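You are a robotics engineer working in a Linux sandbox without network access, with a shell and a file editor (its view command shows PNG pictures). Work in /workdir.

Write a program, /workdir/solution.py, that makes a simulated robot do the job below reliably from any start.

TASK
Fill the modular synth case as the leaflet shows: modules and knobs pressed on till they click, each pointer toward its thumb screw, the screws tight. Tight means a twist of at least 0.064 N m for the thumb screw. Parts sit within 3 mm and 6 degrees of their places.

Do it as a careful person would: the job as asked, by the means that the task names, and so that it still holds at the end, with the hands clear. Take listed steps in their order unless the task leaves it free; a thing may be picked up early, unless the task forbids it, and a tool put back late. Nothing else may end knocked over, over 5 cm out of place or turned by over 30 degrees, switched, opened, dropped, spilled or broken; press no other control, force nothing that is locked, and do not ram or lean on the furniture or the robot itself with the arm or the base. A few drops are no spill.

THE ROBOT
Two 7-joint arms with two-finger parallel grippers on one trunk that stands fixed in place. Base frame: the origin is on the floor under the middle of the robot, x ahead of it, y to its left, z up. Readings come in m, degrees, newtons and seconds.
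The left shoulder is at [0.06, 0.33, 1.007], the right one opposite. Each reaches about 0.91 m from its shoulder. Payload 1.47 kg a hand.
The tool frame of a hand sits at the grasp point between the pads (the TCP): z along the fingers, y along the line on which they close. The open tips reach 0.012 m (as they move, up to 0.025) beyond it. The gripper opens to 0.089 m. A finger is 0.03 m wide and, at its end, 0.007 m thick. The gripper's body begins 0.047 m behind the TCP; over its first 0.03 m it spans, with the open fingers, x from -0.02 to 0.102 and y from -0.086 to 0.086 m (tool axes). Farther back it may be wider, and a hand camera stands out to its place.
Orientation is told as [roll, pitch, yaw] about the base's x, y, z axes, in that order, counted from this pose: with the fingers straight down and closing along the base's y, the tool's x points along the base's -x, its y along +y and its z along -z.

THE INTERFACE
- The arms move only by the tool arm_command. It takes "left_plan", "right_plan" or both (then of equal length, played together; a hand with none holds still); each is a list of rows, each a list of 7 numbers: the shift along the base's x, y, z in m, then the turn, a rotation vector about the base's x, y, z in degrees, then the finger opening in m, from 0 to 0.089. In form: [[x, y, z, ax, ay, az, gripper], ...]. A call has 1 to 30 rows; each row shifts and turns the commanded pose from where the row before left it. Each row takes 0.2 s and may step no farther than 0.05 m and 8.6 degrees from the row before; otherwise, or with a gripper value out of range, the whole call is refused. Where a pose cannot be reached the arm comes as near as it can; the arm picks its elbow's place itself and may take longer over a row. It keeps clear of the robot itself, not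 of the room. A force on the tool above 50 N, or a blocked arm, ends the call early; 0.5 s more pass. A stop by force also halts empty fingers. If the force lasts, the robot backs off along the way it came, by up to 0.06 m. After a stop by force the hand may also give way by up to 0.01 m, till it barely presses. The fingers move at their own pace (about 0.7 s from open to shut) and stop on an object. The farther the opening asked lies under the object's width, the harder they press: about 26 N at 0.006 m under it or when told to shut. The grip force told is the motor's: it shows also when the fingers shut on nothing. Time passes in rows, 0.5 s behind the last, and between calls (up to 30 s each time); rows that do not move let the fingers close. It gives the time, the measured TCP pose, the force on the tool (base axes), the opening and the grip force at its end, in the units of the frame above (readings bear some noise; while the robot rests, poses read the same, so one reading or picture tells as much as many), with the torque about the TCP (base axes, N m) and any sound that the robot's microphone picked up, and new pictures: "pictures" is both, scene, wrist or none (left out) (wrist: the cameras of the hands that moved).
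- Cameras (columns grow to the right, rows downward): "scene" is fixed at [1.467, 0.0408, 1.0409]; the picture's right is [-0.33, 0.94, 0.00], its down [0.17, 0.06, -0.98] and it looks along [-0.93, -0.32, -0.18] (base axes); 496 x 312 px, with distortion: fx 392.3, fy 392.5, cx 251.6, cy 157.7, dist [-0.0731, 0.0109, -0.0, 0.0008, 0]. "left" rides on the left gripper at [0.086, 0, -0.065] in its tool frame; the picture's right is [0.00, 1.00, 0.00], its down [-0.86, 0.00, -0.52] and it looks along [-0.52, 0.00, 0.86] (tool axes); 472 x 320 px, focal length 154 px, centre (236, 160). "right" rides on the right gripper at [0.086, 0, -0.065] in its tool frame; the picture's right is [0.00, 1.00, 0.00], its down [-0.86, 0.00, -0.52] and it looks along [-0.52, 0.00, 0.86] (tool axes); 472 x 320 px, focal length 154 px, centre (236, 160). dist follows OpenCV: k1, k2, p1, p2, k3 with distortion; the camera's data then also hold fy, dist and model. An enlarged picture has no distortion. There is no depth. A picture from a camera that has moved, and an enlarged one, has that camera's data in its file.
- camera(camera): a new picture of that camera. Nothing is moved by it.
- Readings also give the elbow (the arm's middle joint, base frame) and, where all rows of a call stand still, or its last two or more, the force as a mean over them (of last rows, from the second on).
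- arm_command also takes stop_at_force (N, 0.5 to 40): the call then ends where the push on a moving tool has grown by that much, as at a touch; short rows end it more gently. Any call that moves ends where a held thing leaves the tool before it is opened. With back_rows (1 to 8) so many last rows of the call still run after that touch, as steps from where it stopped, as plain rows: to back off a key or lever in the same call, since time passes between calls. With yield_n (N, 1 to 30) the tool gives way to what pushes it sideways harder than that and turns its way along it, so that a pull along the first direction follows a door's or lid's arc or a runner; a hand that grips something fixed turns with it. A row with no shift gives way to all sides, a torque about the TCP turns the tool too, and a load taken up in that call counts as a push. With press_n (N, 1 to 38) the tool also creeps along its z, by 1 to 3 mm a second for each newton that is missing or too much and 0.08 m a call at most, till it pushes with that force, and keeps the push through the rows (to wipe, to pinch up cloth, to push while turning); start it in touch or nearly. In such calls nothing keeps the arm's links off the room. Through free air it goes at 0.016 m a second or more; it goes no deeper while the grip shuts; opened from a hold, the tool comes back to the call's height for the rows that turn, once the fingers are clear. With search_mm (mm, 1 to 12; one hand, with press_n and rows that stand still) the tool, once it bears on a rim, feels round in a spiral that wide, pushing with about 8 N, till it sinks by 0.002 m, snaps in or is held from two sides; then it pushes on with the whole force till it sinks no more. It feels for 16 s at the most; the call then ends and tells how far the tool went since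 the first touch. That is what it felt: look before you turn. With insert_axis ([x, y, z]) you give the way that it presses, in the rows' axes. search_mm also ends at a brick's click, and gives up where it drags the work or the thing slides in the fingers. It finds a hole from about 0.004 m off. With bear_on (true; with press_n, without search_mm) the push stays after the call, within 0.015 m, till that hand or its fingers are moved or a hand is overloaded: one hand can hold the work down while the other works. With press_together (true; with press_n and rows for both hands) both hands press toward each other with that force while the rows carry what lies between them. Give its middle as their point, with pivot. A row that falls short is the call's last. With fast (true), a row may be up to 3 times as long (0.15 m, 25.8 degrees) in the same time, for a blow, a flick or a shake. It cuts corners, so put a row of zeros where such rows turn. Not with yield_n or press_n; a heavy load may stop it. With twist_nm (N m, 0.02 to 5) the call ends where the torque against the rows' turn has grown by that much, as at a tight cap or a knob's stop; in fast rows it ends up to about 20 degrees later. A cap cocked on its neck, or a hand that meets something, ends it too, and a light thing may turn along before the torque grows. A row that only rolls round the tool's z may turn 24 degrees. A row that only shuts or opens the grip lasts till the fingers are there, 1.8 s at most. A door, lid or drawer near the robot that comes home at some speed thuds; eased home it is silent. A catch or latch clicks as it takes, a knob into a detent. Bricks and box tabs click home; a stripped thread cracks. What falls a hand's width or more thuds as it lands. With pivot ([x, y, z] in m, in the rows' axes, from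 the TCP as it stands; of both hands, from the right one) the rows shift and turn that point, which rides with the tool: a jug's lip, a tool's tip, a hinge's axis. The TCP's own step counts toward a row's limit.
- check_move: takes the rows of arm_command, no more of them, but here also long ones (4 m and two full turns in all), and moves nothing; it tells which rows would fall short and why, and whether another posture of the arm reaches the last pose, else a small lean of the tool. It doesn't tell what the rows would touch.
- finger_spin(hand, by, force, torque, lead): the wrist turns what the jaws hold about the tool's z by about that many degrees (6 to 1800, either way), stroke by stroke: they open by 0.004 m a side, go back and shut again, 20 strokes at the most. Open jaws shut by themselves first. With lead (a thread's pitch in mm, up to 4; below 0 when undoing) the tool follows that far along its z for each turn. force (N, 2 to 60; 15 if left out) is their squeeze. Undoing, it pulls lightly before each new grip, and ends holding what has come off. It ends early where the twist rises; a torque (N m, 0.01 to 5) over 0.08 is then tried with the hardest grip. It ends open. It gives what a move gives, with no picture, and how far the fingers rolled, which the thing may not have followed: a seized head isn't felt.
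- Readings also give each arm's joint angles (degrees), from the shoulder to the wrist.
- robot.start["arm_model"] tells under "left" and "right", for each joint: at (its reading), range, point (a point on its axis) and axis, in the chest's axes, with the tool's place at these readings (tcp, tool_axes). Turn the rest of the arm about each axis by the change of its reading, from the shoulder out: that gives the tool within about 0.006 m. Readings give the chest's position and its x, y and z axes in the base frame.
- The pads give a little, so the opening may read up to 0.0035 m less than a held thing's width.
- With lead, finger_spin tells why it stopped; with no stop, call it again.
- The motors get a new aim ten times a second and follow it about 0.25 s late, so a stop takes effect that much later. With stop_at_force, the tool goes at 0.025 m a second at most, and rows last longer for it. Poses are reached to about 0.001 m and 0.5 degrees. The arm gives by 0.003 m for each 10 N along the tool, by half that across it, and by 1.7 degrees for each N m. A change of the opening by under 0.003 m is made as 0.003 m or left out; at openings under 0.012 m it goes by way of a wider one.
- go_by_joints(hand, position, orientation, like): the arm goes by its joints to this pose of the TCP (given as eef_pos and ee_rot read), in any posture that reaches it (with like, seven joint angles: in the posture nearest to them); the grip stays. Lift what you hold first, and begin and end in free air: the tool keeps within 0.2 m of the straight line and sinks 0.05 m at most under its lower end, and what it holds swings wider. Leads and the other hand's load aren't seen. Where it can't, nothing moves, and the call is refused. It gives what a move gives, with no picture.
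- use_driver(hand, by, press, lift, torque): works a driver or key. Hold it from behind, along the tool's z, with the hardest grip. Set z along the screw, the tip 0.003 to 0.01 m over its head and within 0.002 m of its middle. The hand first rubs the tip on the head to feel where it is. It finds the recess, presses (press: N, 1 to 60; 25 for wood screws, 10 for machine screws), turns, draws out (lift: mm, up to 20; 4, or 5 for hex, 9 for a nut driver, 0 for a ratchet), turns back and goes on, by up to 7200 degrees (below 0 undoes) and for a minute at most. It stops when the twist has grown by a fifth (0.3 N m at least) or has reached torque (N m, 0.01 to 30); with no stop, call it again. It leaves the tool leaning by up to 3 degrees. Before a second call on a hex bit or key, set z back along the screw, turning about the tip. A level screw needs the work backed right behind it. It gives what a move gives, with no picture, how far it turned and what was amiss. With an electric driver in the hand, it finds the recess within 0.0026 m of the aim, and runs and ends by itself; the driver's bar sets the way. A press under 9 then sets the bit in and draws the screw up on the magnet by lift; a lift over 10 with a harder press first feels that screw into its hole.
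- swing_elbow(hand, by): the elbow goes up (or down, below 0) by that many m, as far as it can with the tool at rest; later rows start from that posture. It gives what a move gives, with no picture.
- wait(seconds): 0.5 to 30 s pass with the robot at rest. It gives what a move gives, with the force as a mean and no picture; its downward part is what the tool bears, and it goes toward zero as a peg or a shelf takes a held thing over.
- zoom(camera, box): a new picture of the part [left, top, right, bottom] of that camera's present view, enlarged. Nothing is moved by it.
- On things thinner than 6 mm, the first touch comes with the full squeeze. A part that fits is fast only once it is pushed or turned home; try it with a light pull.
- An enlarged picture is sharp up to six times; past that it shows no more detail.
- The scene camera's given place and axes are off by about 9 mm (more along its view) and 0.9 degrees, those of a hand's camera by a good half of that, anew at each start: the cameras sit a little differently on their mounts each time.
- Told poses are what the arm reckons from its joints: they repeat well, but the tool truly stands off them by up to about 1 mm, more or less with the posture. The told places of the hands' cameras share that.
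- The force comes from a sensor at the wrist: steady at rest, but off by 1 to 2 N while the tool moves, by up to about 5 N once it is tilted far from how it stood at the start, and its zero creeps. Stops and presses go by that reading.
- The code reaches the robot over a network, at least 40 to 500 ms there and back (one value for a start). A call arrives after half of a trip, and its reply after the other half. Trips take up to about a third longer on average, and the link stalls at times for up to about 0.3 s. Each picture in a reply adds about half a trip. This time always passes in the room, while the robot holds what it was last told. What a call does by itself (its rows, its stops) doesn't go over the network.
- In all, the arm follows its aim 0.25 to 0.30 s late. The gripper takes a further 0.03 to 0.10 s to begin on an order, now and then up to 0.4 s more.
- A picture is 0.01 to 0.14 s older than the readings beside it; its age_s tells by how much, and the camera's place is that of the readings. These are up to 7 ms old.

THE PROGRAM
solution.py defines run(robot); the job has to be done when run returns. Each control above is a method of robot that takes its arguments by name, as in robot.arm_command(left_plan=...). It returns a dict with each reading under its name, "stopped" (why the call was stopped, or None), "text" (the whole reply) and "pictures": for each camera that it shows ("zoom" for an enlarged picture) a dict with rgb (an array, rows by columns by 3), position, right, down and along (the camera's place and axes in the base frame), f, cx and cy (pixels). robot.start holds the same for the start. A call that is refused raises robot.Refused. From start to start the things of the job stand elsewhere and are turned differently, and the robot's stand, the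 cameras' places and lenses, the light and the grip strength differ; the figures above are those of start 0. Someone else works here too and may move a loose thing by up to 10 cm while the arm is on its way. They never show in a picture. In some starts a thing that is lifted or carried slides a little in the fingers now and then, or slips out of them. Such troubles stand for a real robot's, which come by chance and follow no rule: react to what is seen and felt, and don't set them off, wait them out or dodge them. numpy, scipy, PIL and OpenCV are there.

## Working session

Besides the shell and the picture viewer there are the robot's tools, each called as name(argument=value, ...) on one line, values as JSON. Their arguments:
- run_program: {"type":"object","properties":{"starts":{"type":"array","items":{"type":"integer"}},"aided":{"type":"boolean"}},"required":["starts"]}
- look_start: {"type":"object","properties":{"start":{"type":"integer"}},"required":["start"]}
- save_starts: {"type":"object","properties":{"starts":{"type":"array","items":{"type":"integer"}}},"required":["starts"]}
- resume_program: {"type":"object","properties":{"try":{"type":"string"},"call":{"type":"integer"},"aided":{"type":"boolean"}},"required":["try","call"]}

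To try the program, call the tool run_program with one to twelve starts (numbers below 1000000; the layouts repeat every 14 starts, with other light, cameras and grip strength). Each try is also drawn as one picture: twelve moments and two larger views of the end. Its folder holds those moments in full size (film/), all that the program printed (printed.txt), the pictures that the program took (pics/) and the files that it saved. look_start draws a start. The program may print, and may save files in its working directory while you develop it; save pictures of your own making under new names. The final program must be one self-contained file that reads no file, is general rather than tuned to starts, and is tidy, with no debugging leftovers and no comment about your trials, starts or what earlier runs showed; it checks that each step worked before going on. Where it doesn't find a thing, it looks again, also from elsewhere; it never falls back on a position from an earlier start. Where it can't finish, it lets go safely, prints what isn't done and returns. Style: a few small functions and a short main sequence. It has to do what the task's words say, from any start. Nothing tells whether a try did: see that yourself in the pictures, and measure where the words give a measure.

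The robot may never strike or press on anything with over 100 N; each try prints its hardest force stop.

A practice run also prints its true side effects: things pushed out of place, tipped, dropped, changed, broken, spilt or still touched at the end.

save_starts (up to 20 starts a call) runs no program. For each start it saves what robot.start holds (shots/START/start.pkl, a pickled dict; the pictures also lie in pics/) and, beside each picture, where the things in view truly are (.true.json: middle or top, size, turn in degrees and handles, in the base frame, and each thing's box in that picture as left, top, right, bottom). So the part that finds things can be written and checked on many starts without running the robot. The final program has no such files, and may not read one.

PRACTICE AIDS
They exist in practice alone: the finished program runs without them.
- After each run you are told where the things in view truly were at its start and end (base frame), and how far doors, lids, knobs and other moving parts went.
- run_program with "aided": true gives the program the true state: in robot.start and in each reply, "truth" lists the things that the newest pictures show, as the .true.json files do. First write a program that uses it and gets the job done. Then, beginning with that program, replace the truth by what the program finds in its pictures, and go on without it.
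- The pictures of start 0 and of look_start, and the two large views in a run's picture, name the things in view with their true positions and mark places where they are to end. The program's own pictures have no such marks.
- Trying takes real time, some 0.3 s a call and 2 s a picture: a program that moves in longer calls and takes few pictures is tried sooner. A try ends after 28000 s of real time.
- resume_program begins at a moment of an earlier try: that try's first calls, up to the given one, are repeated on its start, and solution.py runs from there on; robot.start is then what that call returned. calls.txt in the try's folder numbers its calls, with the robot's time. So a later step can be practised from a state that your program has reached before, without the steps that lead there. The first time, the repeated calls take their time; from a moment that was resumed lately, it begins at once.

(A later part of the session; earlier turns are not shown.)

```bash
cd /workdir && cat src/25_chart.py src/30_arm.py src/35_hand.py
```

```text
# ---------------------------------------------------------------- searching the table

COLOURS = ('blue', 'red', 'green', 'brown', 'steel', 'grey', 'black')


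def colour_shares(shade):
    """How much each pixel looks like each of the colours; shade is the logarithm of its ratio to white."""
    r, g, b = cv2.GaussianBlur(shade, (0, 0), 1).transpose(2, 0, 1)
    dark = -2.5 * (np.maximum(g, np.maximum(r, b)) + .85)
    plain = 1.5 - 6 * np.hypot(r - g, b - g)
    shares = (3 * (b - r - .42), 3 * (r - g - .35), 4 * (g - np.maximum(r, b)), 3 * np.minimum(g - b - .05, r - g + .1),
              plain, np.minimum(plain, 1 - dark), dark)
    return np.clip(np.stack(shares, -1), 0, 1)


def level_grid(middle, size, cell):
    """Points that cover a level rectangle."""
    x, y = np.meshgrid(*(np.arange(-half, half, cell) for half in size), indexing='ij')
    return np.stack([x, y, 0 * x], -1) + middle


def rough_height(views, grid):
    """The height under the grid at which the fine patterns of all views lie on each other best."""
    def agreement(depth):
        patterns = []
        for view in views:
            pixels = view.pixels(grid - depth * Z)
            shade = np.log(view.sample(pixels).mean(2) + 10)
            fine = cv2.GaussianBlur(shade, (0, 0), .7) - cv2.GaussianBlur(shade, (0, 0), 1)
            patterns.append(np.tanh(300 * fine) * view.shows(pixels))
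        return np.mean(np.sum(patterns, 0) ** 2 - np.sum(np.square(patterns), 0))

    return grid[0, 0, 2] - max(np.arange(120, 450, 8), key=agreement)


def top_view(shape, T, cell):
    """What a resting thing shows from above: some samples of its edges, and some spots of each of its colours."""
    random = np.random.default_rng(0)
    edges = shape.edges @ T[:3, :3].T + np.outer((1, 0, 0, 0), T[:3, 3])
    edges = edges[((edges[:, 2, 2] > .02) != (edges[:, 3, 2] > .02)) & (abs(edges[:, 1, 2]) < .9) & (edges[:, 0, 2] < 64)]
    edges = random.permutation(edges[~hidden(edges[:, 0], 1e5 * Z, [(shape, T)])])[:80]
    corners = put(T, shape.corners)
    floor = random.uniform(corners.min(0), corners.max(0), (900, 3)) * (1, 1, 0)
    enter, leave = shape.crossings(put(inv(T), floor), put(inv(T), floor + Z))
    tops = np.where(enter < leave, leave, -1)
    points, colours = floor + tops.max(0)[:, None] * Z, np.array(shape.colours)[tops.argmax(0)]
    spots = {colour: points[(colours == colour) & (abs(points[:, 2] - 32) < 32)] for colour in COLOURS}
    least = 900 * 6 * cell ** 2 / np.ptp(corners[:, :2], axis=0).prod()
    return edges, {colour: points[:24] for colour, points in spots.items() if len(points) > least}


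class Chart:
    """What some views show of edges and colours, laid out on level planes over a grid on the table."""

    def __init__(self, views, grid, white):
        self.grid, self.cell = grid, norm(grid[0, 1] - grid[0, 0])
        self.planes = np.zeros((17, len(COLOURS) + 2, *grid.shape[:2]), np.float32)
        seen = np.zeros_like(self.planes[:, :1])
        for view in views:
            shade = np.log((view.rgb + 8) / (white + 8))
            pictures = cv2.GaussianBlur(shade, (0, 0), .8), colour_shares(shade), view.unhidden()
            for layer in range(17):
                pixels = view.pixels(grid + 4 * layer * Z).astype(np.float32)
                shade, colours, shown = (cv2.remap(picture, pixels, None, cv2.INTER_LINEAR) for picture in pictures)
                dx, dy = (cv2.Sobel(shade, -1, k, 1 - k) for k in (0, 1))
                edge = np.stack([dx * dx - dy * dy, 2 * dx * dy, dx * dx + dy * dy]).sum(-1)
                shown = cv2.erode(shown, np.ones((3, 3)))
                self.planes[layer] += shown * np.vstack([colours.transpose(2, 0, 1), edge[:2] / (edge[2] + .3)])
                seen[layer] += shown
        self.planes /= seen + .1

    def match(self, shape, rest):
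        """For each cell, the best agreement of a thing that rests there, and its yaw."""
        edges, spots = top_view(shape, rest, self.cell)
        size, pad = self.grid.shape[:2], int((shape.radius + 50) / self.cell)
        planes = np.pad(self.planes, ((0, 0), (0, 0), (pad, pad), (pad, pad)))

        def mean(points, channel, weights=1):
            total = np.zeros(size, np.float32)
            cells = np.rint(points / (self.cell, self.cell, 4) + (pad, pad, 0)).astype(int)
            for (i, j, layer), weight in zip(cells, np.broadcast_to(weights, len(cells)) / len(cells)):
                cv2.scaleAdd(planes[layer, channel, i:i + size[0], j:j + size[1]], weight, total, total)
            return total

        best, yaws = np.zeros(size), np.zeros(size)
        for yaw in np.linspace(0, 360, 2 * int(min(shape.radius, 140) / 2 + 8), endpoint=False):
            spin, double = turn(Z, yaw), np.radians(2 * (heading(edges[:, 1].T) + yaw))
            score = -mean(put(spin, edges[:, 0]), -2, np.cos(double)) - mean(put(spin, edges[:, 0]), -1, np.sin(double))
            for colour, points in spots.items():
                share = mean(put(spin, points), COLOURS.index(colour))
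                if shape.radius < 30 and colour == shape.colours[0]:
                    share -= mean(put(spin, circle(*put(rest, shape.middle), shape.radius + 3, 16)), COLOURS.index(colour))
                score *= np.maximum(share + .05, 0) ** (1 / len(spots))
            yaws[score > best] = yaw
            best = np.maximum(best, score)
        return best, yaws

    def candidates(self, shape, ways, free, apart):
        """The scores and poses at which a thing matches in the free cells, some way apart, the best first."""
        scores, yaws = np.swapaxes([self.match(shape, rest) for rest in ways], 0, 1)
        scores *= free
        while scores.max() > .05:
            k, *cell = np.unravel_index(scores.argmax(), scores.shape)
            place = self.grid[(*cell,)]
            yield scores.max(), shift(*place) @ turn(Z, yaws[(k, *cell)]) @ ways[k]
            scores[:, norm(self.grid - place, axis=2) < apart] = 0


def white_of(views):
    sample = np.vstack([view.rgb[::4, ::4].reshape(-1, 3) for view in views])
    return np.median(sample[sample.min(1) >= np.percentile(sample.min(1), 98)], 0)


# ---------------------------------------------------------------- the arm

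class Linkage:
    """Forward and inverse kinematics of the right arm, for many postures at once."""

    def __init__(self, start):
        model = start['arm_model']['right']
        chest = pose(np.multiply(start['chest position'], 1000), np.transpose(start['chest axes']))
        self.at = np.array(model['at'])
        self.points = put(chest, np.multiply(model['point'], 1000))
        self.axes = np.array(model['axis']) @ chest[:3, :3].T
        self.axes /= norm(self.axes, axis=1)[:, None]
        self.tool = chest @ pose(np.multiply(model['tcp'], 1000), np.transpose(model['tool_axes']))
        self.low, self.high = np.clip((np.array(model['range']) + (8, -8)).T, *POSTURE_LIMITS)
        self.shoulder = self.points[0]

    def forward(self, q):
        """The tool's poses, and the joints' places and axes."""
        T, points, axes = np.tile(np.eye(4), (len(q), 1, 1)), [], []
        for point, axis, angle in zip(self.points, self.axes, (q - self.at).T):
            points.append(T[:, :3, :3] @ point + T[:, :3, 3])
            axes.append(T[:, :3, :3] @ axis)
            T[:, :3, :3] = T[:, :3, :3] @ Rotation.from_rotvec(angle[:, None] * axis, degrees=True).as_matrix()
            T[:, :3, 3] = points[-1] - T[:, :3, :3] @ point
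        return T @ self.tool, np.stack(points, 1), np.stack(axes, 1)

    def solve(self, goals, q=None):
        """Postures for the tool poses, near q or else with the elbow up, and whether they reach them."""
        rounds = 30 if q is None else 12
        q = self.guess(goals) if q is None else np.array(np.broadcast_to(q, (len(goals), 7)))
        for left in range(rounds, -1, -1):
            T, points, axes = self.forward(q)
            error = gap(T, goals) * (1, 1, 1, 4, 4, 4)
            if not left:
                return q, norm(error, axis=1) < .5
            J = np.concatenate([np.cross(axes, T[:, None, :3, 3] - points) * np.pi / 180, 4 * axes], 2)
            push = (J @ error[..., None])[..., 0]
            J[((q <= self.low) & (push < 0)) | ((q >= self.high) & (push > 0))] = 0
            relax = -q * (0, 0, .15, 0, .03, 0, 0) * (left > 12)
            rest = error[..., None] - J.transpose(0, 2, 1) @ relax[..., None]
            step = relax + (J @ np.linalg.solve(J.transpose(0, 2, 1) @ J + .03 * np.eye(6), rest))[..., 0]
            q = np.clip(q + step / np.maximum(1, abs(step).max(1, keepdims=True) / 15), self.low, self.high)

    def guess(self, goals):
        """Rough postures, from the place of the wrist."""
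        wrist = goals[:, :3, 3] - 247 * goals[:, :3, 2] - self.shoulder
        azimuth, distance = heading(wrist.T), norm(wrist, axis=1)
        bend = 2 * np.degrees(np.arccos(np.clip((distance + 76 * goals[:, 2, 2]) / 649, .3, .98)))
        q = np.zeros((len(goals), 7))
        q[:, 0], q[:, 3] = azimuth, bend + 23
        q[:, 1] = 80 - np.degrees(np.arcsin(wrist[:, 2] / distance)) - .55 * bend
        q[:, 5] = 180 - q[:, 1] - q[:, 3]
        T, _, axes = self.forward(q)
        forearm, hinge = axes[:, 4], axes[:, 5]
        side, ahead = ((goals[:, :3, 2] * v).sum(1) for v in (hinge, np.cross(hinge, forearm)))
        sign = np.where((ahead < -abs(side) - .05) & (ahead > -.6), -1, 1)
        q[:, 4] = np.degrees(np.arctan2(sign * side, sign * ahead + .2))
        q[:, 5] = sign * np.degrees(np.arccos(np.clip((goals[:, :3, 2] * forearm).sum(1), -1, 1)))
        T, _, axes = self.forward(q)
        q[:, 6] = (gap(T, goals)[:, 3:] * axes[:, 6]).sum(1)
        return np.clip(q, self.low, self.high)


class Arm:
    """The right arm: its readings, its plain moves, its camera and what it knows of the things around it."""

    def __init__(self, robot):
        self.robot, self.linkage, self.sounds = robot, Linkage(robot.start), ''
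        self.read(robot.start)
        self.lens = lens = robot.start['pictures']['right']
        axes = Rotation.from_matrix(np.transpose([lens['right'], lens['down'], lens['along']])).as_matrix()
        self.mount = inv(self.tool) @ pose(np.multiply(lens['position'], 1000), axes)
        self.asked, self.failures = WIDEST, 0
        self.places, self.bases, self.fast = {}, {}, set()
        self.held = self.grasp = self.origin = self.white = self.grid = self.bench = None

    def read(self, reply):
        axes = Rotation.from_euler('xyz', reply['right_ee_rot'], degrees=True).as_matrix() * (-1, 1, -1)
        self.tool = pose(np.multiply(reply['right_eef_pos'], 1000), axes)
        self.opening = reply['right_gripper_width'] * 1000
        self.joints = np.array(reply['right_joint angles'])
        self.sounds += str(reply.get('heard') or '')
        return reply

    def do(self, control, **arguments):
        try:
            return self.read(getattr(self.robot, control)(**arguments))
        except self.robot.Refused as refusal:
            raise Trouble(f'{control} was refused: {refusal}')

    def follow(self, *path, pace=45, rest=0, **options):
        """Goes straight from pose to pose, and gives the last reply."""
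        rows = []
        for A, B in zip((self.tool, *path), path):
            d = gap(A, B)
            n = int(max(norm(d[:3]) / pace, norm(d[3:]) / min(8, pace))) + 1
            rows += [[*d[:3] / n / 1000, *d[3:] / n, self.asked / 1000]] * n
        rows += [[0] * 6 + [self.asked / 1000]] * rest
        for i in range(0, len(rows), 30):
            reply = self.do('arm_command', right_plan=np.array(rows[i:i + 30]).tolist(), **options)
            if reply['stopped']:
                break
        return reply

    def grip(self, opening):
        self.asked = opening
        self.follow(rest=1)

    def view(self, point, radius):
        """A picture that is enlarged to a ball round the point."""
        p = put(inv(self.tool @ self.mount), point)
        size, f = np.array(self.lens['rgb'].shape[1::-1]), self.lens['f']
        half = size / 2 * np.clip(2 * f * radius * norm(p) / p[2] ** 2 / size[1], 1 / 6, 1)
        middle = np.clip(p[:2] / p[2] * f + (self.lens['cx'], self.lens['cy']), half, size - half)
        picture = self.robot.zoom(camera='right', box=[*(middle - half).tolist(), *(middle + half).tolist()])
        return View(picture['pictures']['zoom'], self.tool @ self.mount, (hand_shape(round(self.opening, 1)), self.tool))

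    def things(self, *but):
        return [(SHAPES[name], T) for name, T in self.places.items() if name not in (self.held, *but)]

    def riders(self, name):
        """The things that sit on a thing, and those that sit on them."""
        return [rider for child, base in self.bases.items() if base == name for rider in (child, *self.riders(child))]

    def note(self, name, T):
        """Records the new place of a thing and of its riders."""
        for rider in self.riders(name):
            self.places[rider] = T @ inv(self.places[name]) @ self.places[rider]
        self.places[name] = T

    def outline(self, opening, load):
        """The frames and half sizes of the boxes round the hand and its load, and their corners, in the tool's axes."""
        parts = [(hand_shape(round(opening)), np.eye(4)), (WRIST, np.eye(4)), *([load] if load else [])]
        return [np.vstack(v) for v in zip(*((T @ shape.frames, shape.halves, put(T, shape.corners)) for shape, T in parts))]

    def load(self):
        return self.held and (SHAPES[self.held], inv(self.grasp))

    def cruise(self):
        """A height above the table that is clear of everything on it."""
        tops = [put(self.places[name], SHAPES[name].corners)[:, 2].max() for name in LOOSE if name in self.places and name != self.held]
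        return max([0, *tops - self.places['table'][2, 3] - 60]) + 85

    def raised(self, tools, height=None):
        """The tool poses, lifted till the hand and its load are at a height above the table, or pass over everything."""
        tools = np.array(tools)
        lowest = (tools[:, 2, :3] @ self.outline(self.asked, self.load())[2].T).min(1)
        tools[:, 2, 3] = np.maximum(tools[:, 2, 3], self.places['table'][2, 3] + (height or self.cruise()) - lowest)
        return tools

    def room(self, tools, q, opening, things, load=None):
        """The least gap between the things and the arm, at each tool pose with its posture."""
        frames, halves, _ = self.outline(opening, load)
        reached, joints, axes = self.linkage.forward(q)
        links = np.tile(np.eye(4), (len(q), 3, 1, 1))
        elbow, wrist = joints[:, 3] - 75 * axes[:, 3], joints[:, 5] + tools[:, :3, 3] - reached[:, :3, 3]
        links[..., :3, 3] = np.stack([elbow, (elbow + wrist) / 2, wrist], 1)
        frames = np.concatenate([tools[:, None] @ frames, links], 1)
        return separation(frames, np.vstack([halves, np.full((3, 3), 52)]), things)

    def rate(self, tools, opening, things):
        """The room at each tool pose, far below zero where it or the way down to it is out of reach, and the postures."""
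        room = np.full(len(tools), -99.)
        if not len(tools):
            return room, np.zeros((0, 7))
        high = self.raised(tools)
        high[:, 2, 3] = np.maximum(high[:, 2, 3], tools[:, 2, 3] + 90)
        q, good = self.linkage.solve(tools)
        if good.any():
            above, reached = self.linkage.solve(high[good], q[good])
            gaps = np.minimum(self.room(tools[good], q[good], opening, things), self.room(high[good], above, opening, things))
            room[good] = np.where(reached, gaps, -99)
        return room, q

    def move(self, *path, **options):
        stopped = self.follow(*path, **options)['stopped']
        if stopped:
            raise Trouble(f'a move was {stopped}')

    def settle(self, goal):
        for _ in range(3):
            self.move(goal, pace=8, rest=2, stop_at_force=10)
            if near(self.tool, goal, .7, .5):
                return
        if not near(self.tool, goal, 2.5, 1.5):
            raise Trouble('the hand did not get to its place')

    def skimming(self, path, q):
        """The path at the least heights that leave room, so that a load cannot fall far."""
        levels = np.array([self.raised(shift(z=-999) @ path, height) for height in np.linspace(self.cruise(), 25, 7)])
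        roomy = [self.room(level, q, self.opening, self.things(), self.load()) > 15 for level in levels[1:]]
        return levels[-maximum_filter1d(-np.cumprod(roomy, 0).sum(0), 3), range(len(path))]

    def route(self, goal):
        """Tool poses and postures along the short way of the joints to the goal, or round by the middle, high enough to be free."""
        (end,), _ = self.linkage.solve(self.raised([goal]))
        steps = max(abs(end - self.joints).max() / 7, norm(gap(self.tool, goal)[:2]) / (18 if self.held else 40))
        t = np.linspace(0, 1, int(steps) + 3)[:, None]
        detour = np.r_[MIDDLE_POSTURE - (self.joints + end)[:6] / 2, 0]
        for share in (0, .4, .8, 1.2):
            q = self.joints + t * (end - self.joints) + share * 4 * t * (1 - t) * detour
            path = self.raised([self.tool, *self.linkage.forward(q[1:-1])[0], goal])
            room = self.room(path, q, self.opening, self.things(), self.load())
            if room.min() > min(12, room[0] - 2, room[-1] - 2):
                return self.skimming(path, q) if self.held else path, q
        raise Trouble('there is no free way')

    def untwist(self, tool, posture):
        """Sets the posture right where the arm has strayed from it on its way to the tool pose."""
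        (posture,), _ = self.linkage.solve(tool[None], posture)
        if abs(self.joints - posture).max() > 25:
            angles = Rotation.from_matrix(tool[:3, :3] * (-1, 1, -1)).as_euler('xyz', degrees=True)
            with suppress(Trouble):
                self.do('go_by_joints', hand='right', position=(tool[:3, 3] / 1000).tolist(), orientation=angles.tolist(), like=posture.tolist())

    def travel(self, goal):
        """Rises and goes, leg by leg, till the tool is at or over the goal."""
        path, q = self.route(goal)
        if not near(self.tool, path[0], 3, 1):
            self.move(path[0], pace=20 if self.held else 45)
        for leg in np.array_split(range(1, len(path)), 1 + abs(np.diff(q, axis=0)).max(1).sum() // 50):
            self.move(*path[leg], rest=2)
            self.untwist(path[leg[-1]], q[leg[-1]])
        if not near(self.tool, path[-1], 5, 3):
            raise Trouble('the hand did not get to its place')
```

```bash
cd /workdir && cat src/40_plan.py src/45_look.py
```

```text
# ---------------------------------------------------------------- choosing grasps

def faces(name):
    """Where the pads may take a thing: how firmly, a frame with y across them, half sizes along its x and z, and the width."""
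    handle, ends = shift(0, -20, 42), turn(X, 90) @ turn(Y, -90)
    if name in BAYS:
        return [(1, handle, 13, 10, 12), (1, handle @ turn(Z, 90), 6, 10, 26), (1, shift(0, 12, 16) @ turn(X, 90), 17, 20, 32)]
    if name in KNOBS:
        return [(1, shift(z=8.5), 1, 8.5, 20), (.6, shift(z=8.5) @ ends, 5, 5, 17)]
    return [(1, shift(z=6.5), 1, 5.5, 16), (.3, shift(z=2.5) @ ends, 2, 2, 21)]


def face_grasps(name, face, half_x, half_z, width):
    """For each slant of the fingers, the grasps that cover most of a face and keep off the thing and what it rests on."""
    spots = np.array(list(product(np.linspace(-half_x, half_x, 9), [0], np.linspace(-half_z, half_z, 12), [1])))
    hand, tip, floors = hand_shape(width + GAPE), finger_tip(width), np.array([np.eye(4), *rests(name, True)])[:, 2]
    offsets = np.array([shift(x, 0, z - tip) for x, z in product(range(-20, 21), range(-4, 19))])
    ends = np.c_[hand.corners, np.ones(len(hand.corners))][hand.corners[:, 2] > 10]
    for slant in range(-140, 141, 5) if name in BAYS else range(-180, 1 if half_x == 1 else 180, 10):
        tools = face @ turn(Y, slant) @ DOWN @ offsets
        x, _, z, _ = (inv(tools) @ face @ spots.T).transpose(1, 0, 2)
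        cover = ((abs(x) < 13.5) & (z < tip - 2)).mean(1)
        cover *= separation(tools[:, None] @ hand.frames[:6], hand.halves[:6], [(SHAPES[name], np.eye(4))]) > 2.5
        worth = cover - .002 * np.hypot(x.mean(1), z.mean(1) - tip + 9)
        heights = (floors @ tools @ ends.T).min(2).T
        clear = np.vstack([heights > 2.4, heights > (0 if name in SCREWS else 2.4)])
        sides = [True, x.mean(1) > 10, x.mean(1) < -10][:3 if name not in BAYS and slant % 90 == 0 else 1]
        for k in {np.argmax(worth * a * b * side) for a in clear for b in clear for side in sides}:
            if cover[k] > .3:
                yield tools[k], cover[k] / (1 + (x[k].mean() / 14) ** 2)


@cache
def grasps(name):
    """The tool's poses in the frame of a thing, with the width and the firmness of each; a round face is taken from all sides."""
    found = [(turn(Z, spin) @ tool @ turn(Z, flip), width, firmness * cover)
             for firmness, face, half_x, half_z, width in faces(name) for tool, cover in face_grasps(name, face, half_x, half_z, width)
             for spin in range(0, 360 if half_x == 1 else 1, 15 if name in KNOBS else 30) for flip in (0, 180)]
    return [np.array(column) for column in zip(*found)]


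def strain(arm, name, places, things, usable=True):
    """How awkward each grasp is with the thing at each of the places; infinite where it cannot be used."""
    tools, widths, firmness = grasps(name)
    tools = np.array(places)[:, None] @ tools
    tilt = np.degrees(np.arccos(-tools[..., 2, 2].clip(-1, 1)))
    cost = np.full(tilt.shape, np.inf)
    for width in set(widths):
        tried = usable & (widths == width) & (tilt < 86) & (abs(tools[..., 2, 1]) < (.7 if name in BAYS else .2))
        distinct, index = np.unique(tools[tried].round(4), axis=0, return_inverse=True)
        room, q = (v[index] for v in arm.rate(distinct, width + GAPE, things))
        cramp = (abs(q[:, [2, 4, 6]] / (100, 100, 150)) ** 2).sum(1) + (40 / q[:, 3]) ** 4 + np.exp(-abs(q[:, 5]) / 12)
        cost[tried] = np.where(room > 1.2, 3 / room.clip(1, 12) + cramp, np.inf)
    return cost + (tilt / 45) ** 2 + 1 / firmness + arm.failures * np.random.default_rng(arm.failures).random(cost.shape)


def free_spot(arm, name, shunned=()):
    """The roomiest place that is handy to the arm and lies among the things, so on the table."""
    grid = level_grid(arm.grid.mean((0, 1)), (330, 440), 15).reshape(-1, 3)
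    grid = grid[(grid[:, :2] @ arm.bench[:, :2].T + arm.bench[:, 2]).max(1) < -.6 * SHAPES[name].radius]
    frames = np.array([[shift(*point + 8 * Z)] for point in grid])
    room = separation(frames, np.ones((1, 3)), [*arm.things(name, 'table'), *shunned])
    distance = norm((grid - arm.linkage.shoulder)[:, :2], axis=1)
    return shift(*grid[np.argmax(np.minimum(room - SHAPES[name].radius, 60) - .3 * abs(distance - 540))])


def stages(arm, name, shunned=()):
    """Where a thing may be put down to take it anew, in its usual way first: (what it rests on, its pose on that)."""
    spot = inv(arm.places['table']) @ free_spot(arm, name, shunned)
    return [('table', spot @ turn(Z, yaw) @ rest) for rest in rests(name, True) for yaw in range(0, 360, 30)]


def plan(arm, name, goals, usable=True):
    """The grasp and the seat for the next carry toward a goal, which takes a usable grasp, and whether that seat is a goal."""
    def costs(seats, usable=True):
        return strain(arm, name, [arm.places[base] @ T for base, T in seats], arm.things(name), usable)

    taking = strain(arm, name, [arm.places[name]], arm.things(name))[0]
    seats, onward, staging = goals, costs(goals, usable & np.isfinite(taking)), None
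    for _ in range(4 * np.isfinite(taking).any()):
        seat, grasp = np.unravel_index(np.argmin(taking + onward), onward.shape)
        if np.isfinite(taking[grasp] + onward[seat, grasp]):
            return grasp, seats[seat], seats is goals
        if staging is None:
            seats, onward = stages(arm, name), costs(goals, usable)
            staging = costs(seats)
        onward = staging + (staging + onward.min(0)).min(1, keepdims=True)


def fingertip_pose(arm, name):
    """The pose of the shut hand with its lowest edge on the top of a thing, and the posture for it."""
    body = put(arm.places[name] @ SHAPES[name].frames[0], block(*SHAPES[name].halves[0]))
    spot = np.r_[body.mean(0)[:2] + 10 * (name in BAYS) * arm.places[name][:2, 1], body[:, 2].max()]
    slants = product(range(20, 65, 5), [0]) if name in BAYS else product(range(0, 45, 5), (0, 45, -45, 90))
    tools = np.array([lean(heading(spot - arm.linkage.shoulder), tilt, roll) for tilt, roll in slants])
    for tool in tools:
        tips = put(tool, hand_shape(0).corners)
        tool[:3, 3] = spot - tips[tips[:, 2] < tips[:, 2].min() + .5].mean(0)
    room, q = arm.rate(tools, 0, arm.things(name))
    if room.max() < 2:
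        raise Trouble(f'the {name} is out of reach')
    best = np.argmax((room > 2) * np.minimum(q[:, 3], 45))
    return tools[best], q[best]


def plan_tow(arm, name):
    """Where the finger tips take a thing, and the shift that draws it, or rolls it, to a roomier and handier place."""
    shape, T, others = SHAPES[name], arm.places[name], arm.things(name, 'table')
    tool, q = fingertip_pose(arm, name)
    ways = np.array([shift(*way) for length in range(10, 70 if name in BAYS else 30, 5) for way in circle(0, 0, 0, length)])
    room = arm.room(ways @ shift(z=-3) @ tool, np.tile(q, (len(ways), 1)), 0, others)
    room = np.minimum(room + 3, separation(ways[:, None] @ T @ shape.frames, shape.halves, others))
    squeeze = np.minimum.accumulate(room.reshape(-1, 24).clip(None, 4)).ravel()
    ways = ways[:, :3, 3]
    ends = ways + put(T, shape.middle)
    crowd = hidden((ends[:, None] + circle(0, 0, 0, 24)).reshape(-1, 3), 1e5 * Z, others).reshape(-1, 24).mean(1)
    skid = (name not in BAYS) * abs(ways @ T[:3, 2]) / norm(ways, axis=1)
    distance = norm((ends - arm.linkage.shoulder)[:, :2], axis=1)
    return tool, ways[np.argmax(10 * squeeze - 100 * crowd - 60 * skid ** 2 - .2 * abs(distance - 540) + .1 * norm(ways, axis=1))]


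def axial_grasps(name, slant):
    """Which grasps have a round thing in the middle of the pads, and slant from its axis by no more than that."""
    things = inv(grasps(name)[0])
    return (things[:, 2, 2] < -np.cos(np.radians(slant))) & (abs((things @ (0, 0, 8, 1))[:, 0]) < 3)


def holes_handy(arm, cases, reach):
    """Whether the upright hand can turn all screws with the case at each of the poses."""
    holes = cases[:, None] @ np.array([shift(x, SCREW_Y, 40) for x in BAYS.values()])
    clear = separation(holes, np.ones((3, 3)), [(SHAPES['leaflet'], arm.places['leaflet'])]) > 45
    return clear & (norm(holes[..., :2, 3] - arm.linkage.shoulder[:2], axis=2).max(1) < reach)


def plan_slide(arm):
    """The poses along the easiest slide of the case that makes its holes handy, and the small things in its way."""
    lengths, rates = np.arange(0, 300, 8), np.array([0, .15, -.15, .3, -.3, .5, -.5])
    ways = np.array([[[shift(*put(turn(Z, a), d * X)) @ arm.places['case'] @ turn(Z, rate * d) for d in lengths]
                      for rate in rates] for a in range(0, 360, 10)])
    cases, size = ways.reshape(-1, 4, 4), ways.shape[:3]
    cost = np.where(holes_handy(arm, cases, SPIN_REACH - 14).reshape(size), lengths * (1 + 3 * abs(rates[:, None])), np.inf)
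    swept = {}
    for name in set(arm.places) - set(arm.bases) - {'case', 'table', 'wall', 'fence'}:
        gaps = separation(cases[:, None] @ shift(z=22), np.array([[119, 69, 22]]), [(SHAPES[name], arm.places[name])]).reshape(size)
        swept[name] = np.logical_or.accumulate(gaps < np.minimum(12, gaps[..., :1] - .5), 2)
        cost[swept[name]] += 150 if SHAPES[name].radius < 30 else np.inf
    a, rate, end = best = np.unravel_index(cost.argmin(), size)
    if np.isinf(cost[best]):
        raise Trouble('there is no room to draw the case nearer')
    return ways[a, rate, :end + 1], [name for name in swept if swept[name][best]]
# ---------------------------------------------------------------- looking

SURVEY = ((21, 480, 10, (-30, 12)), (3, 480, 10, (-30, 12)), (3, 660, 35, (15,)), (21, 660, 35, (15,)), (39, 660, 35, (15,)),
          (39, 480, 10, (-20, 12)))
TOPS = np.array([0, 16, 39.7])
ON_LEVEL, IN_PLACE = (3, 3, .5, .01, .01, 5), (1, 1, .2, .01, .01, 2)
SLIDES = ((0, 0), (3, 0), (6, 0), (0, 7), (0, -7), (4, 12), (4, -12))


def overhead(arm, azimuth, radius, tilt):
    """A pose of the tool above everything that stands on the table."""
    return shift(*arm.linkage.shoulder) @ turn(Z, azimuth) @ shift(radius, 0, 55) @ lean(0, tilt)


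def survey(arm):
    """Pictures of the whole workplace."""
    views = []
    for azimuth, radius, tilt, aims in SURVEY:
        arm.travel(overhead(arm, azimuth, radius, tilt))
        views += [arm.view((arm.tool @ arm.mount)[:3, 3] + put(turn(Z, azimuth), (aim, 0, -100)), 43) for aim in aims]
    return views


def finger_views(arm):
    """Pictures of the open and of the nearly shut fingers."""
    arm.travel(shift(*arm.linkage.shoulder) @ turn(Z, 45) @ shift(700, 0, -40) @ lean(20, 45))
    arm.grip(WIDEST)
    views = [arm.view(put(arm.tool, (0, y, 4)), 19) for y in (-44, 44)]
    arm.grip(20)
    arm.follow(rest=2)
    views.append(arm.view(put(arm.tool, (0, 0, 19)), 21))
    arm.grip(WIDEST)
    return views


def calibrate(arm, fingers, views, names=()):
    """Corrects the camera's place on the hand, by the fingers and by some things in the views; gives how much higher those are."""
    def scene(x):
        things = [(SHAPES[name], arm.places[name] @ twist(np.r_[u, v, x[6], 0, 0, yaw])) for name, (u, v, yaw) in zip(names, x[7:].reshape(-1, 3))]
        sights = [(view, *view.hand, []) for view in fingers] + [(view, *thing, [view.hand]) for view in views for thing in things]
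        return [(view, shape, view.camera @ inv(view.camera @ twist(x[:6])) @ T, others) for view, shape, T, others in sights]

    reaches = (4, 3, 2, 1.5, 1, .6, .4) if names else (12, 8, 8, 4, 4, 2, 2, 1, 1, .5, .5, .3)
    x, share = align(scene, [5, 5, 5, .4, .4, .4] + [3] * (1 + 3 * len(names)), reaches)
    if share < .35:
        raise Trouble('the camera could not be calibrated')
    arm.mount = arm.mount @ twist(x[:6])
    for view in (*fingers, *views):
        view.camera = view.camera @ twist(x[:6])
    return x[6]


def open_cells(arm, name, grid):
    """The cells on which the middle of a thing may rest: within reach, on a wide top, and clear of all but much smaller things."""
    others = [thing for thing in arm.things(name, *arm.riders(name)) if thing[0].radius > .6 * SHAPES[name].radius]
    borne = hidden(grid.reshape(-1, 3) - 4 * Z, 1e5 * Z, [thing for thing in others if thing[0].radius > 30])
    covered = hidden(grid.reshape(-1, 3) + 3 * Z, 1e5 * Z, others).reshape(grid.shape[:2])
    margin = 1 + 2 * int(6 / norm(grid[0, 1] - grid[0, 0]))
    covered = cv2.dilate(covered.astype(np.uint8), np.ones((margin, margin))) > 0
    return borne.reshape(covered.shape) & ~covered & (norm((grid - arm.linkage.shoulder)[..., :2], axis=2) < 930)


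def pointed(view, T):
    """The pose of a knob, turned about its axis till its pointer lies on the spoke of its top that stands out most."""
    spokes = np.stack([circle(0, 0, 17, radius, 120) for radius in range(3, 9)], 1)
    colours = view.sample(view.pixels(put(T, spokes))).mean(1)
    narrow, wide = (gaussian_filter1d(colours, width, axis=0, mode='wrap') for width in (2, 8))
    return T @ turn(Z, 3 * norm(narrow - wide, axis=1).argmax() - 90)


def best_fit(arm, name, starts, views, spread=ON_LEVEL, axes=np.eye(4)):
    """The pose that fits best, of those reached from the starts, and the share of its edges that agree."""
    riders, fits = arm.riders(name), []
    parts = [(SHAPES[name], np.eye(4)), *((SHAPES[rider], SEATS[rider][1]) for rider in riders if rider in BAYS)]
    reaches = (2, 1.5, 1, .6) if SHAPES[name].radius < 30 or name in arm.bases else (4, 3, 2, 1, .6)
    around = arm.things(name, *riders, 'table', 'wall', 'fence') + [(SHAPES[n], arm.tool @ inv(arm.grasp)) for n in {arm.held} - {None, name}]
    for T in starts:
        others = around + [(SHAPES[n], T @ inv(arm.places[name]) @ arm.places[n]) for n in riders if n not in BAYS]
        fits.append(fit(parts, T, views, others, spread, reaches, axes))
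        if name in KNOBS and T[2, 2] > .9:
            fits.append(fit(parts, pointed(views[0], fits[-1][0]), views, others, spread, reaches, axes))
    fits.append((None, 0))
    return fits[np.argmax([share + .03 * (rank == 0) for rank, (_, share) in enumerate(fits)])]


def sightings(arm, name, chart, ways, most, apart=25, free=True):
    """The best scores and poses of a thing in a chart; the case and the block look alike from both ends."""
    found = list(islice(chart.candidates(SHAPES[name], ways, free & open_cells(arm, name, chart.grid), apart), most))
    if name in ('case', 'block'):
        found = [(score, T @ turn(Z, flip)) for score, T in found[:1] for flip in (0, 180)]
    if name == 'block' and name in arm.places:
        found = [(score, T) for score, T in found if T[:3, 0] @ arm.places[name][:3, 0] > 0]
    return found


def ranked(arm, name, views, found):
    """The poses of the sightings, the likeliest first; a screw is too small for its edges to be told in a survey."""
    worth = [score * (1 if name in SCREWS else best_fit(arm, name, [T], views)[1] ** 2) for score, T in found]
    return [found[k][1] for k in np.argsort(worth)[::-1]]


def take_stock(arm, views, names):
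    """Finds things that rest on the table, roughly."""
    chart = Chart(views, arm.grid, arm.white)
    for name in names:
        found = sightings(arm, name, chart, rests(name)[:3 if name in BAYS else 1], 1 if name == 'leaflet' else 10)
        if not found:
            raise Trouble(f'the {name} was not found')
        T = ranked(arm, name, views, found)[0]
        arm.places[name] = best_fit(arm, name, [T], views)[0] if name == 'case' else T


def find_table(arm, views):
    """Finds the table's height, at which the views of the case agree best."""
    def sharpness(z):
        grid = level_grid(np.r_[arm.places['case'][:2, 3], z], (150, 150), 2.5)
        return Chart(views, grid, arm.white).match(SHAPES['case'], np.eye(4))[0].max()

    arm.grid[..., 2] = arm.places['table'][2, 3] = rough = rough_height(views, arm.grid)
    take_stock(arm, views, ['case'])
    arm.grid[..., 2] = arm.places['table'][2, 3] = max(rough + np.arange(-28, 29, 4), key=sharpness)


def close_view(arm, name, side=0):
    """Goes to where the camera looks down on a thing, from some side, and takes a picture of it, if it can get there."""
    shape = SHAPES[name]
    middle = put(arm.places[name], shape.middle)
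    azimuth, back = heading(middle - arm.linkage.shoulder), shift(-40, 0, -110 - shape.radius / 3)
    tools = arm.raised([shift(*middle) @ lean(azimuth + a, tilt, side) @ back for tilt in (15, 0, 30, -15, 45, 60) for a in (0, -45)])
    q, good = arm.linkage.solve(tools)
    good &= arm.room(tools, q, arm.opening, arm.things()) > 15
    if good.any():
        roomy = arm.room(tools, q, arm.opening, arm.things(*LOOSE, 'table')) > 40
        arm.travel(tools[np.argmax(good * (1 + 2 * roomy + (q[:, 3] < 155)))])
        return arm.view(middle, shape.radius + 20)


def refit(arm, name, view):
    """Corrects the recorded place of a thing by a view, which has to show it, or the case that it sits in, there."""
    T, share = best_fit(arm, name, [arm.places[name]], [view], IN_PLACE)
    if share > .55:
        arm.note(name, T)
    elif arm.bases.get(name) == 'case':
        refit(arm, 'case', view)
    else:
        raise Trouble(f'the {name} is no longer where it was')


def recognise(arm, name, view):
    """The pose near its recorded place at which a close view shows a thing best, and the share of its edges that agree."""
    shape, T = SHAPES[name], arm.places[name]
    if name in arm.bases:
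        return best_fit(arm, name, [T], [view], IN_PLACE)
    tops = arm.grid[0, 0, 2] + TOPS
    middle = np.r_[put(T, shape.middle)[:2], tops[np.argmin(abs(tops - put(T, shape.corners)[:, 2].min()))]]
    chart = Chart([view], level_grid(middle, [shape.radius + 25] * 2, 1 if shape.radius < 30 else 2), arm.white)
    found = [s for way in rests(name) for s in sightings(arm, name, chart, [way], 4, shape.radius / 12, norm(chart.grid - middle, axis=2) < 30)]
    return best_fit(arm, name, [*(start for _, start in sorted(found, key=lambda s: -s[0])), T], [view])


def tumbled(arm, name, views):
    """The like for a thing that may lie on others or lean on them, by views from two sides."""
    shape, T = SHAPES[name], arm.places[name]
    size, starts = shape.radius / 7, [T]
    ways = rests(name) + [resting(shape, turn(X, tilt)) for tilt in (-35, 35)]
    for top, view in product(arm.grid[0, 0, 2] + np.arange(0, 40, 13), views):
        chart = Chart([view], level_grid(np.r_[put(T, shape.middle)[:2], top], [shape.radius + 25] * 2, 1 if size < 4 else 3), arm.white)
        starts += [start for _, start in islice(chart.candidates(shape, ways, True, size), 2)]
    spread = (size, size, 10, 20, 20, 10)
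    starts = np.array([fit([(shape, np.eye(4))], start, views, [], spread, size * np.array([1.5, 1, 1, .7, .5]))[0] for start in starts])
    touching = abs(separation(starts[:, None] @ shape.frames, shape.halves, arm.things(name))) < 7
    return best_fit(arm, name, starts[touching], views, spread)


def inspections(arm, name):
    """The fits of a thing near its recorded place: by a close view from one side, from another, and by both."""
    views = []
    for view in filter(None, (close_view(arm, name, side) for side in (0, 60))):
        views.append(view)
        yield recognise(arm, name, view)
    if len(views) == 2 and name in (*BAYS, *KNOBS) and name not in arm.bases:
        yield tumbled(arm, name, views)


def confirm(arm, name, guesses, sure, fair=.6):
    """Whether a thing is near one of the guessed poses; has a close look at each till it is sure."""
    best, found = arm.places[name], False
    for guess in guesses:
        arm.note(name, guess)
        for T, share in inspections(arm, name):
            if share > sure:
                arm.note(name, T)
                return True
            if share > fair:
                best, fair, found = T, share, True
    arm.note(name, best)
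    return found


def guesses(arm, name):
    """Where a loose thing may be: at its recorded place, else at the likeliest spots on the table and on top of the other things."""
    yield arm.places[name]
    views, found = survey(arm), []
    for top in TOPS[:1 if name in ('case', 'block') else 3]:
        found += sightings(arm, name, Chart(views, arm.grid + top * Z, arm.white), rests(name), 8)
    yield from ranked(arm, name, views, found)[:5]


def locate(arm, name):
    """Measures the place of a thing, and searches for it where it is not."""
    if name in arm.bases:
        if confirm(arm, name, [arm.places[name]], .55):
            return
        locate(arm, arm.bases[name])
        if confirm(arm, name, [arm.places[name]], .55):
            return
        del arm.bases[name]
    if not confirm(arm, name, guesses(arm, name), .7):
        raise Trouble(f'the {name} was not found')


def check_hold(arm):
    """Measures how the held thing sits in the fingers; it may have sagged or swung between the pads."""
    shape, T = SHAPES[arm.held], arm.tool @ inv(arm.grasp)
    view = arm.view(put(T, shape.middle), shape.radius + 8)
    pads = arm.tool @ shift(z=18)
    starts = [shift(z=-sag) @ pads @ turn(Y, swing) @ inv(pads) @ T for sag, swing in SLIDES]
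    spread = (.2, .3, 3, 1, 2, 3) if arm.held in KNOBS else (3, .3, 3, 1.5, 8, 3)
    T, share = best_fit(arm, arm.held, starts, [view], spread, turn(Z, heading(pads[:3, 1]) - 90))
    if share < .5:
        raise Trouble(f'the {arm.held} does not sit well in the fingers')
    arm.grasp = inv(T) @ arm.tool
```

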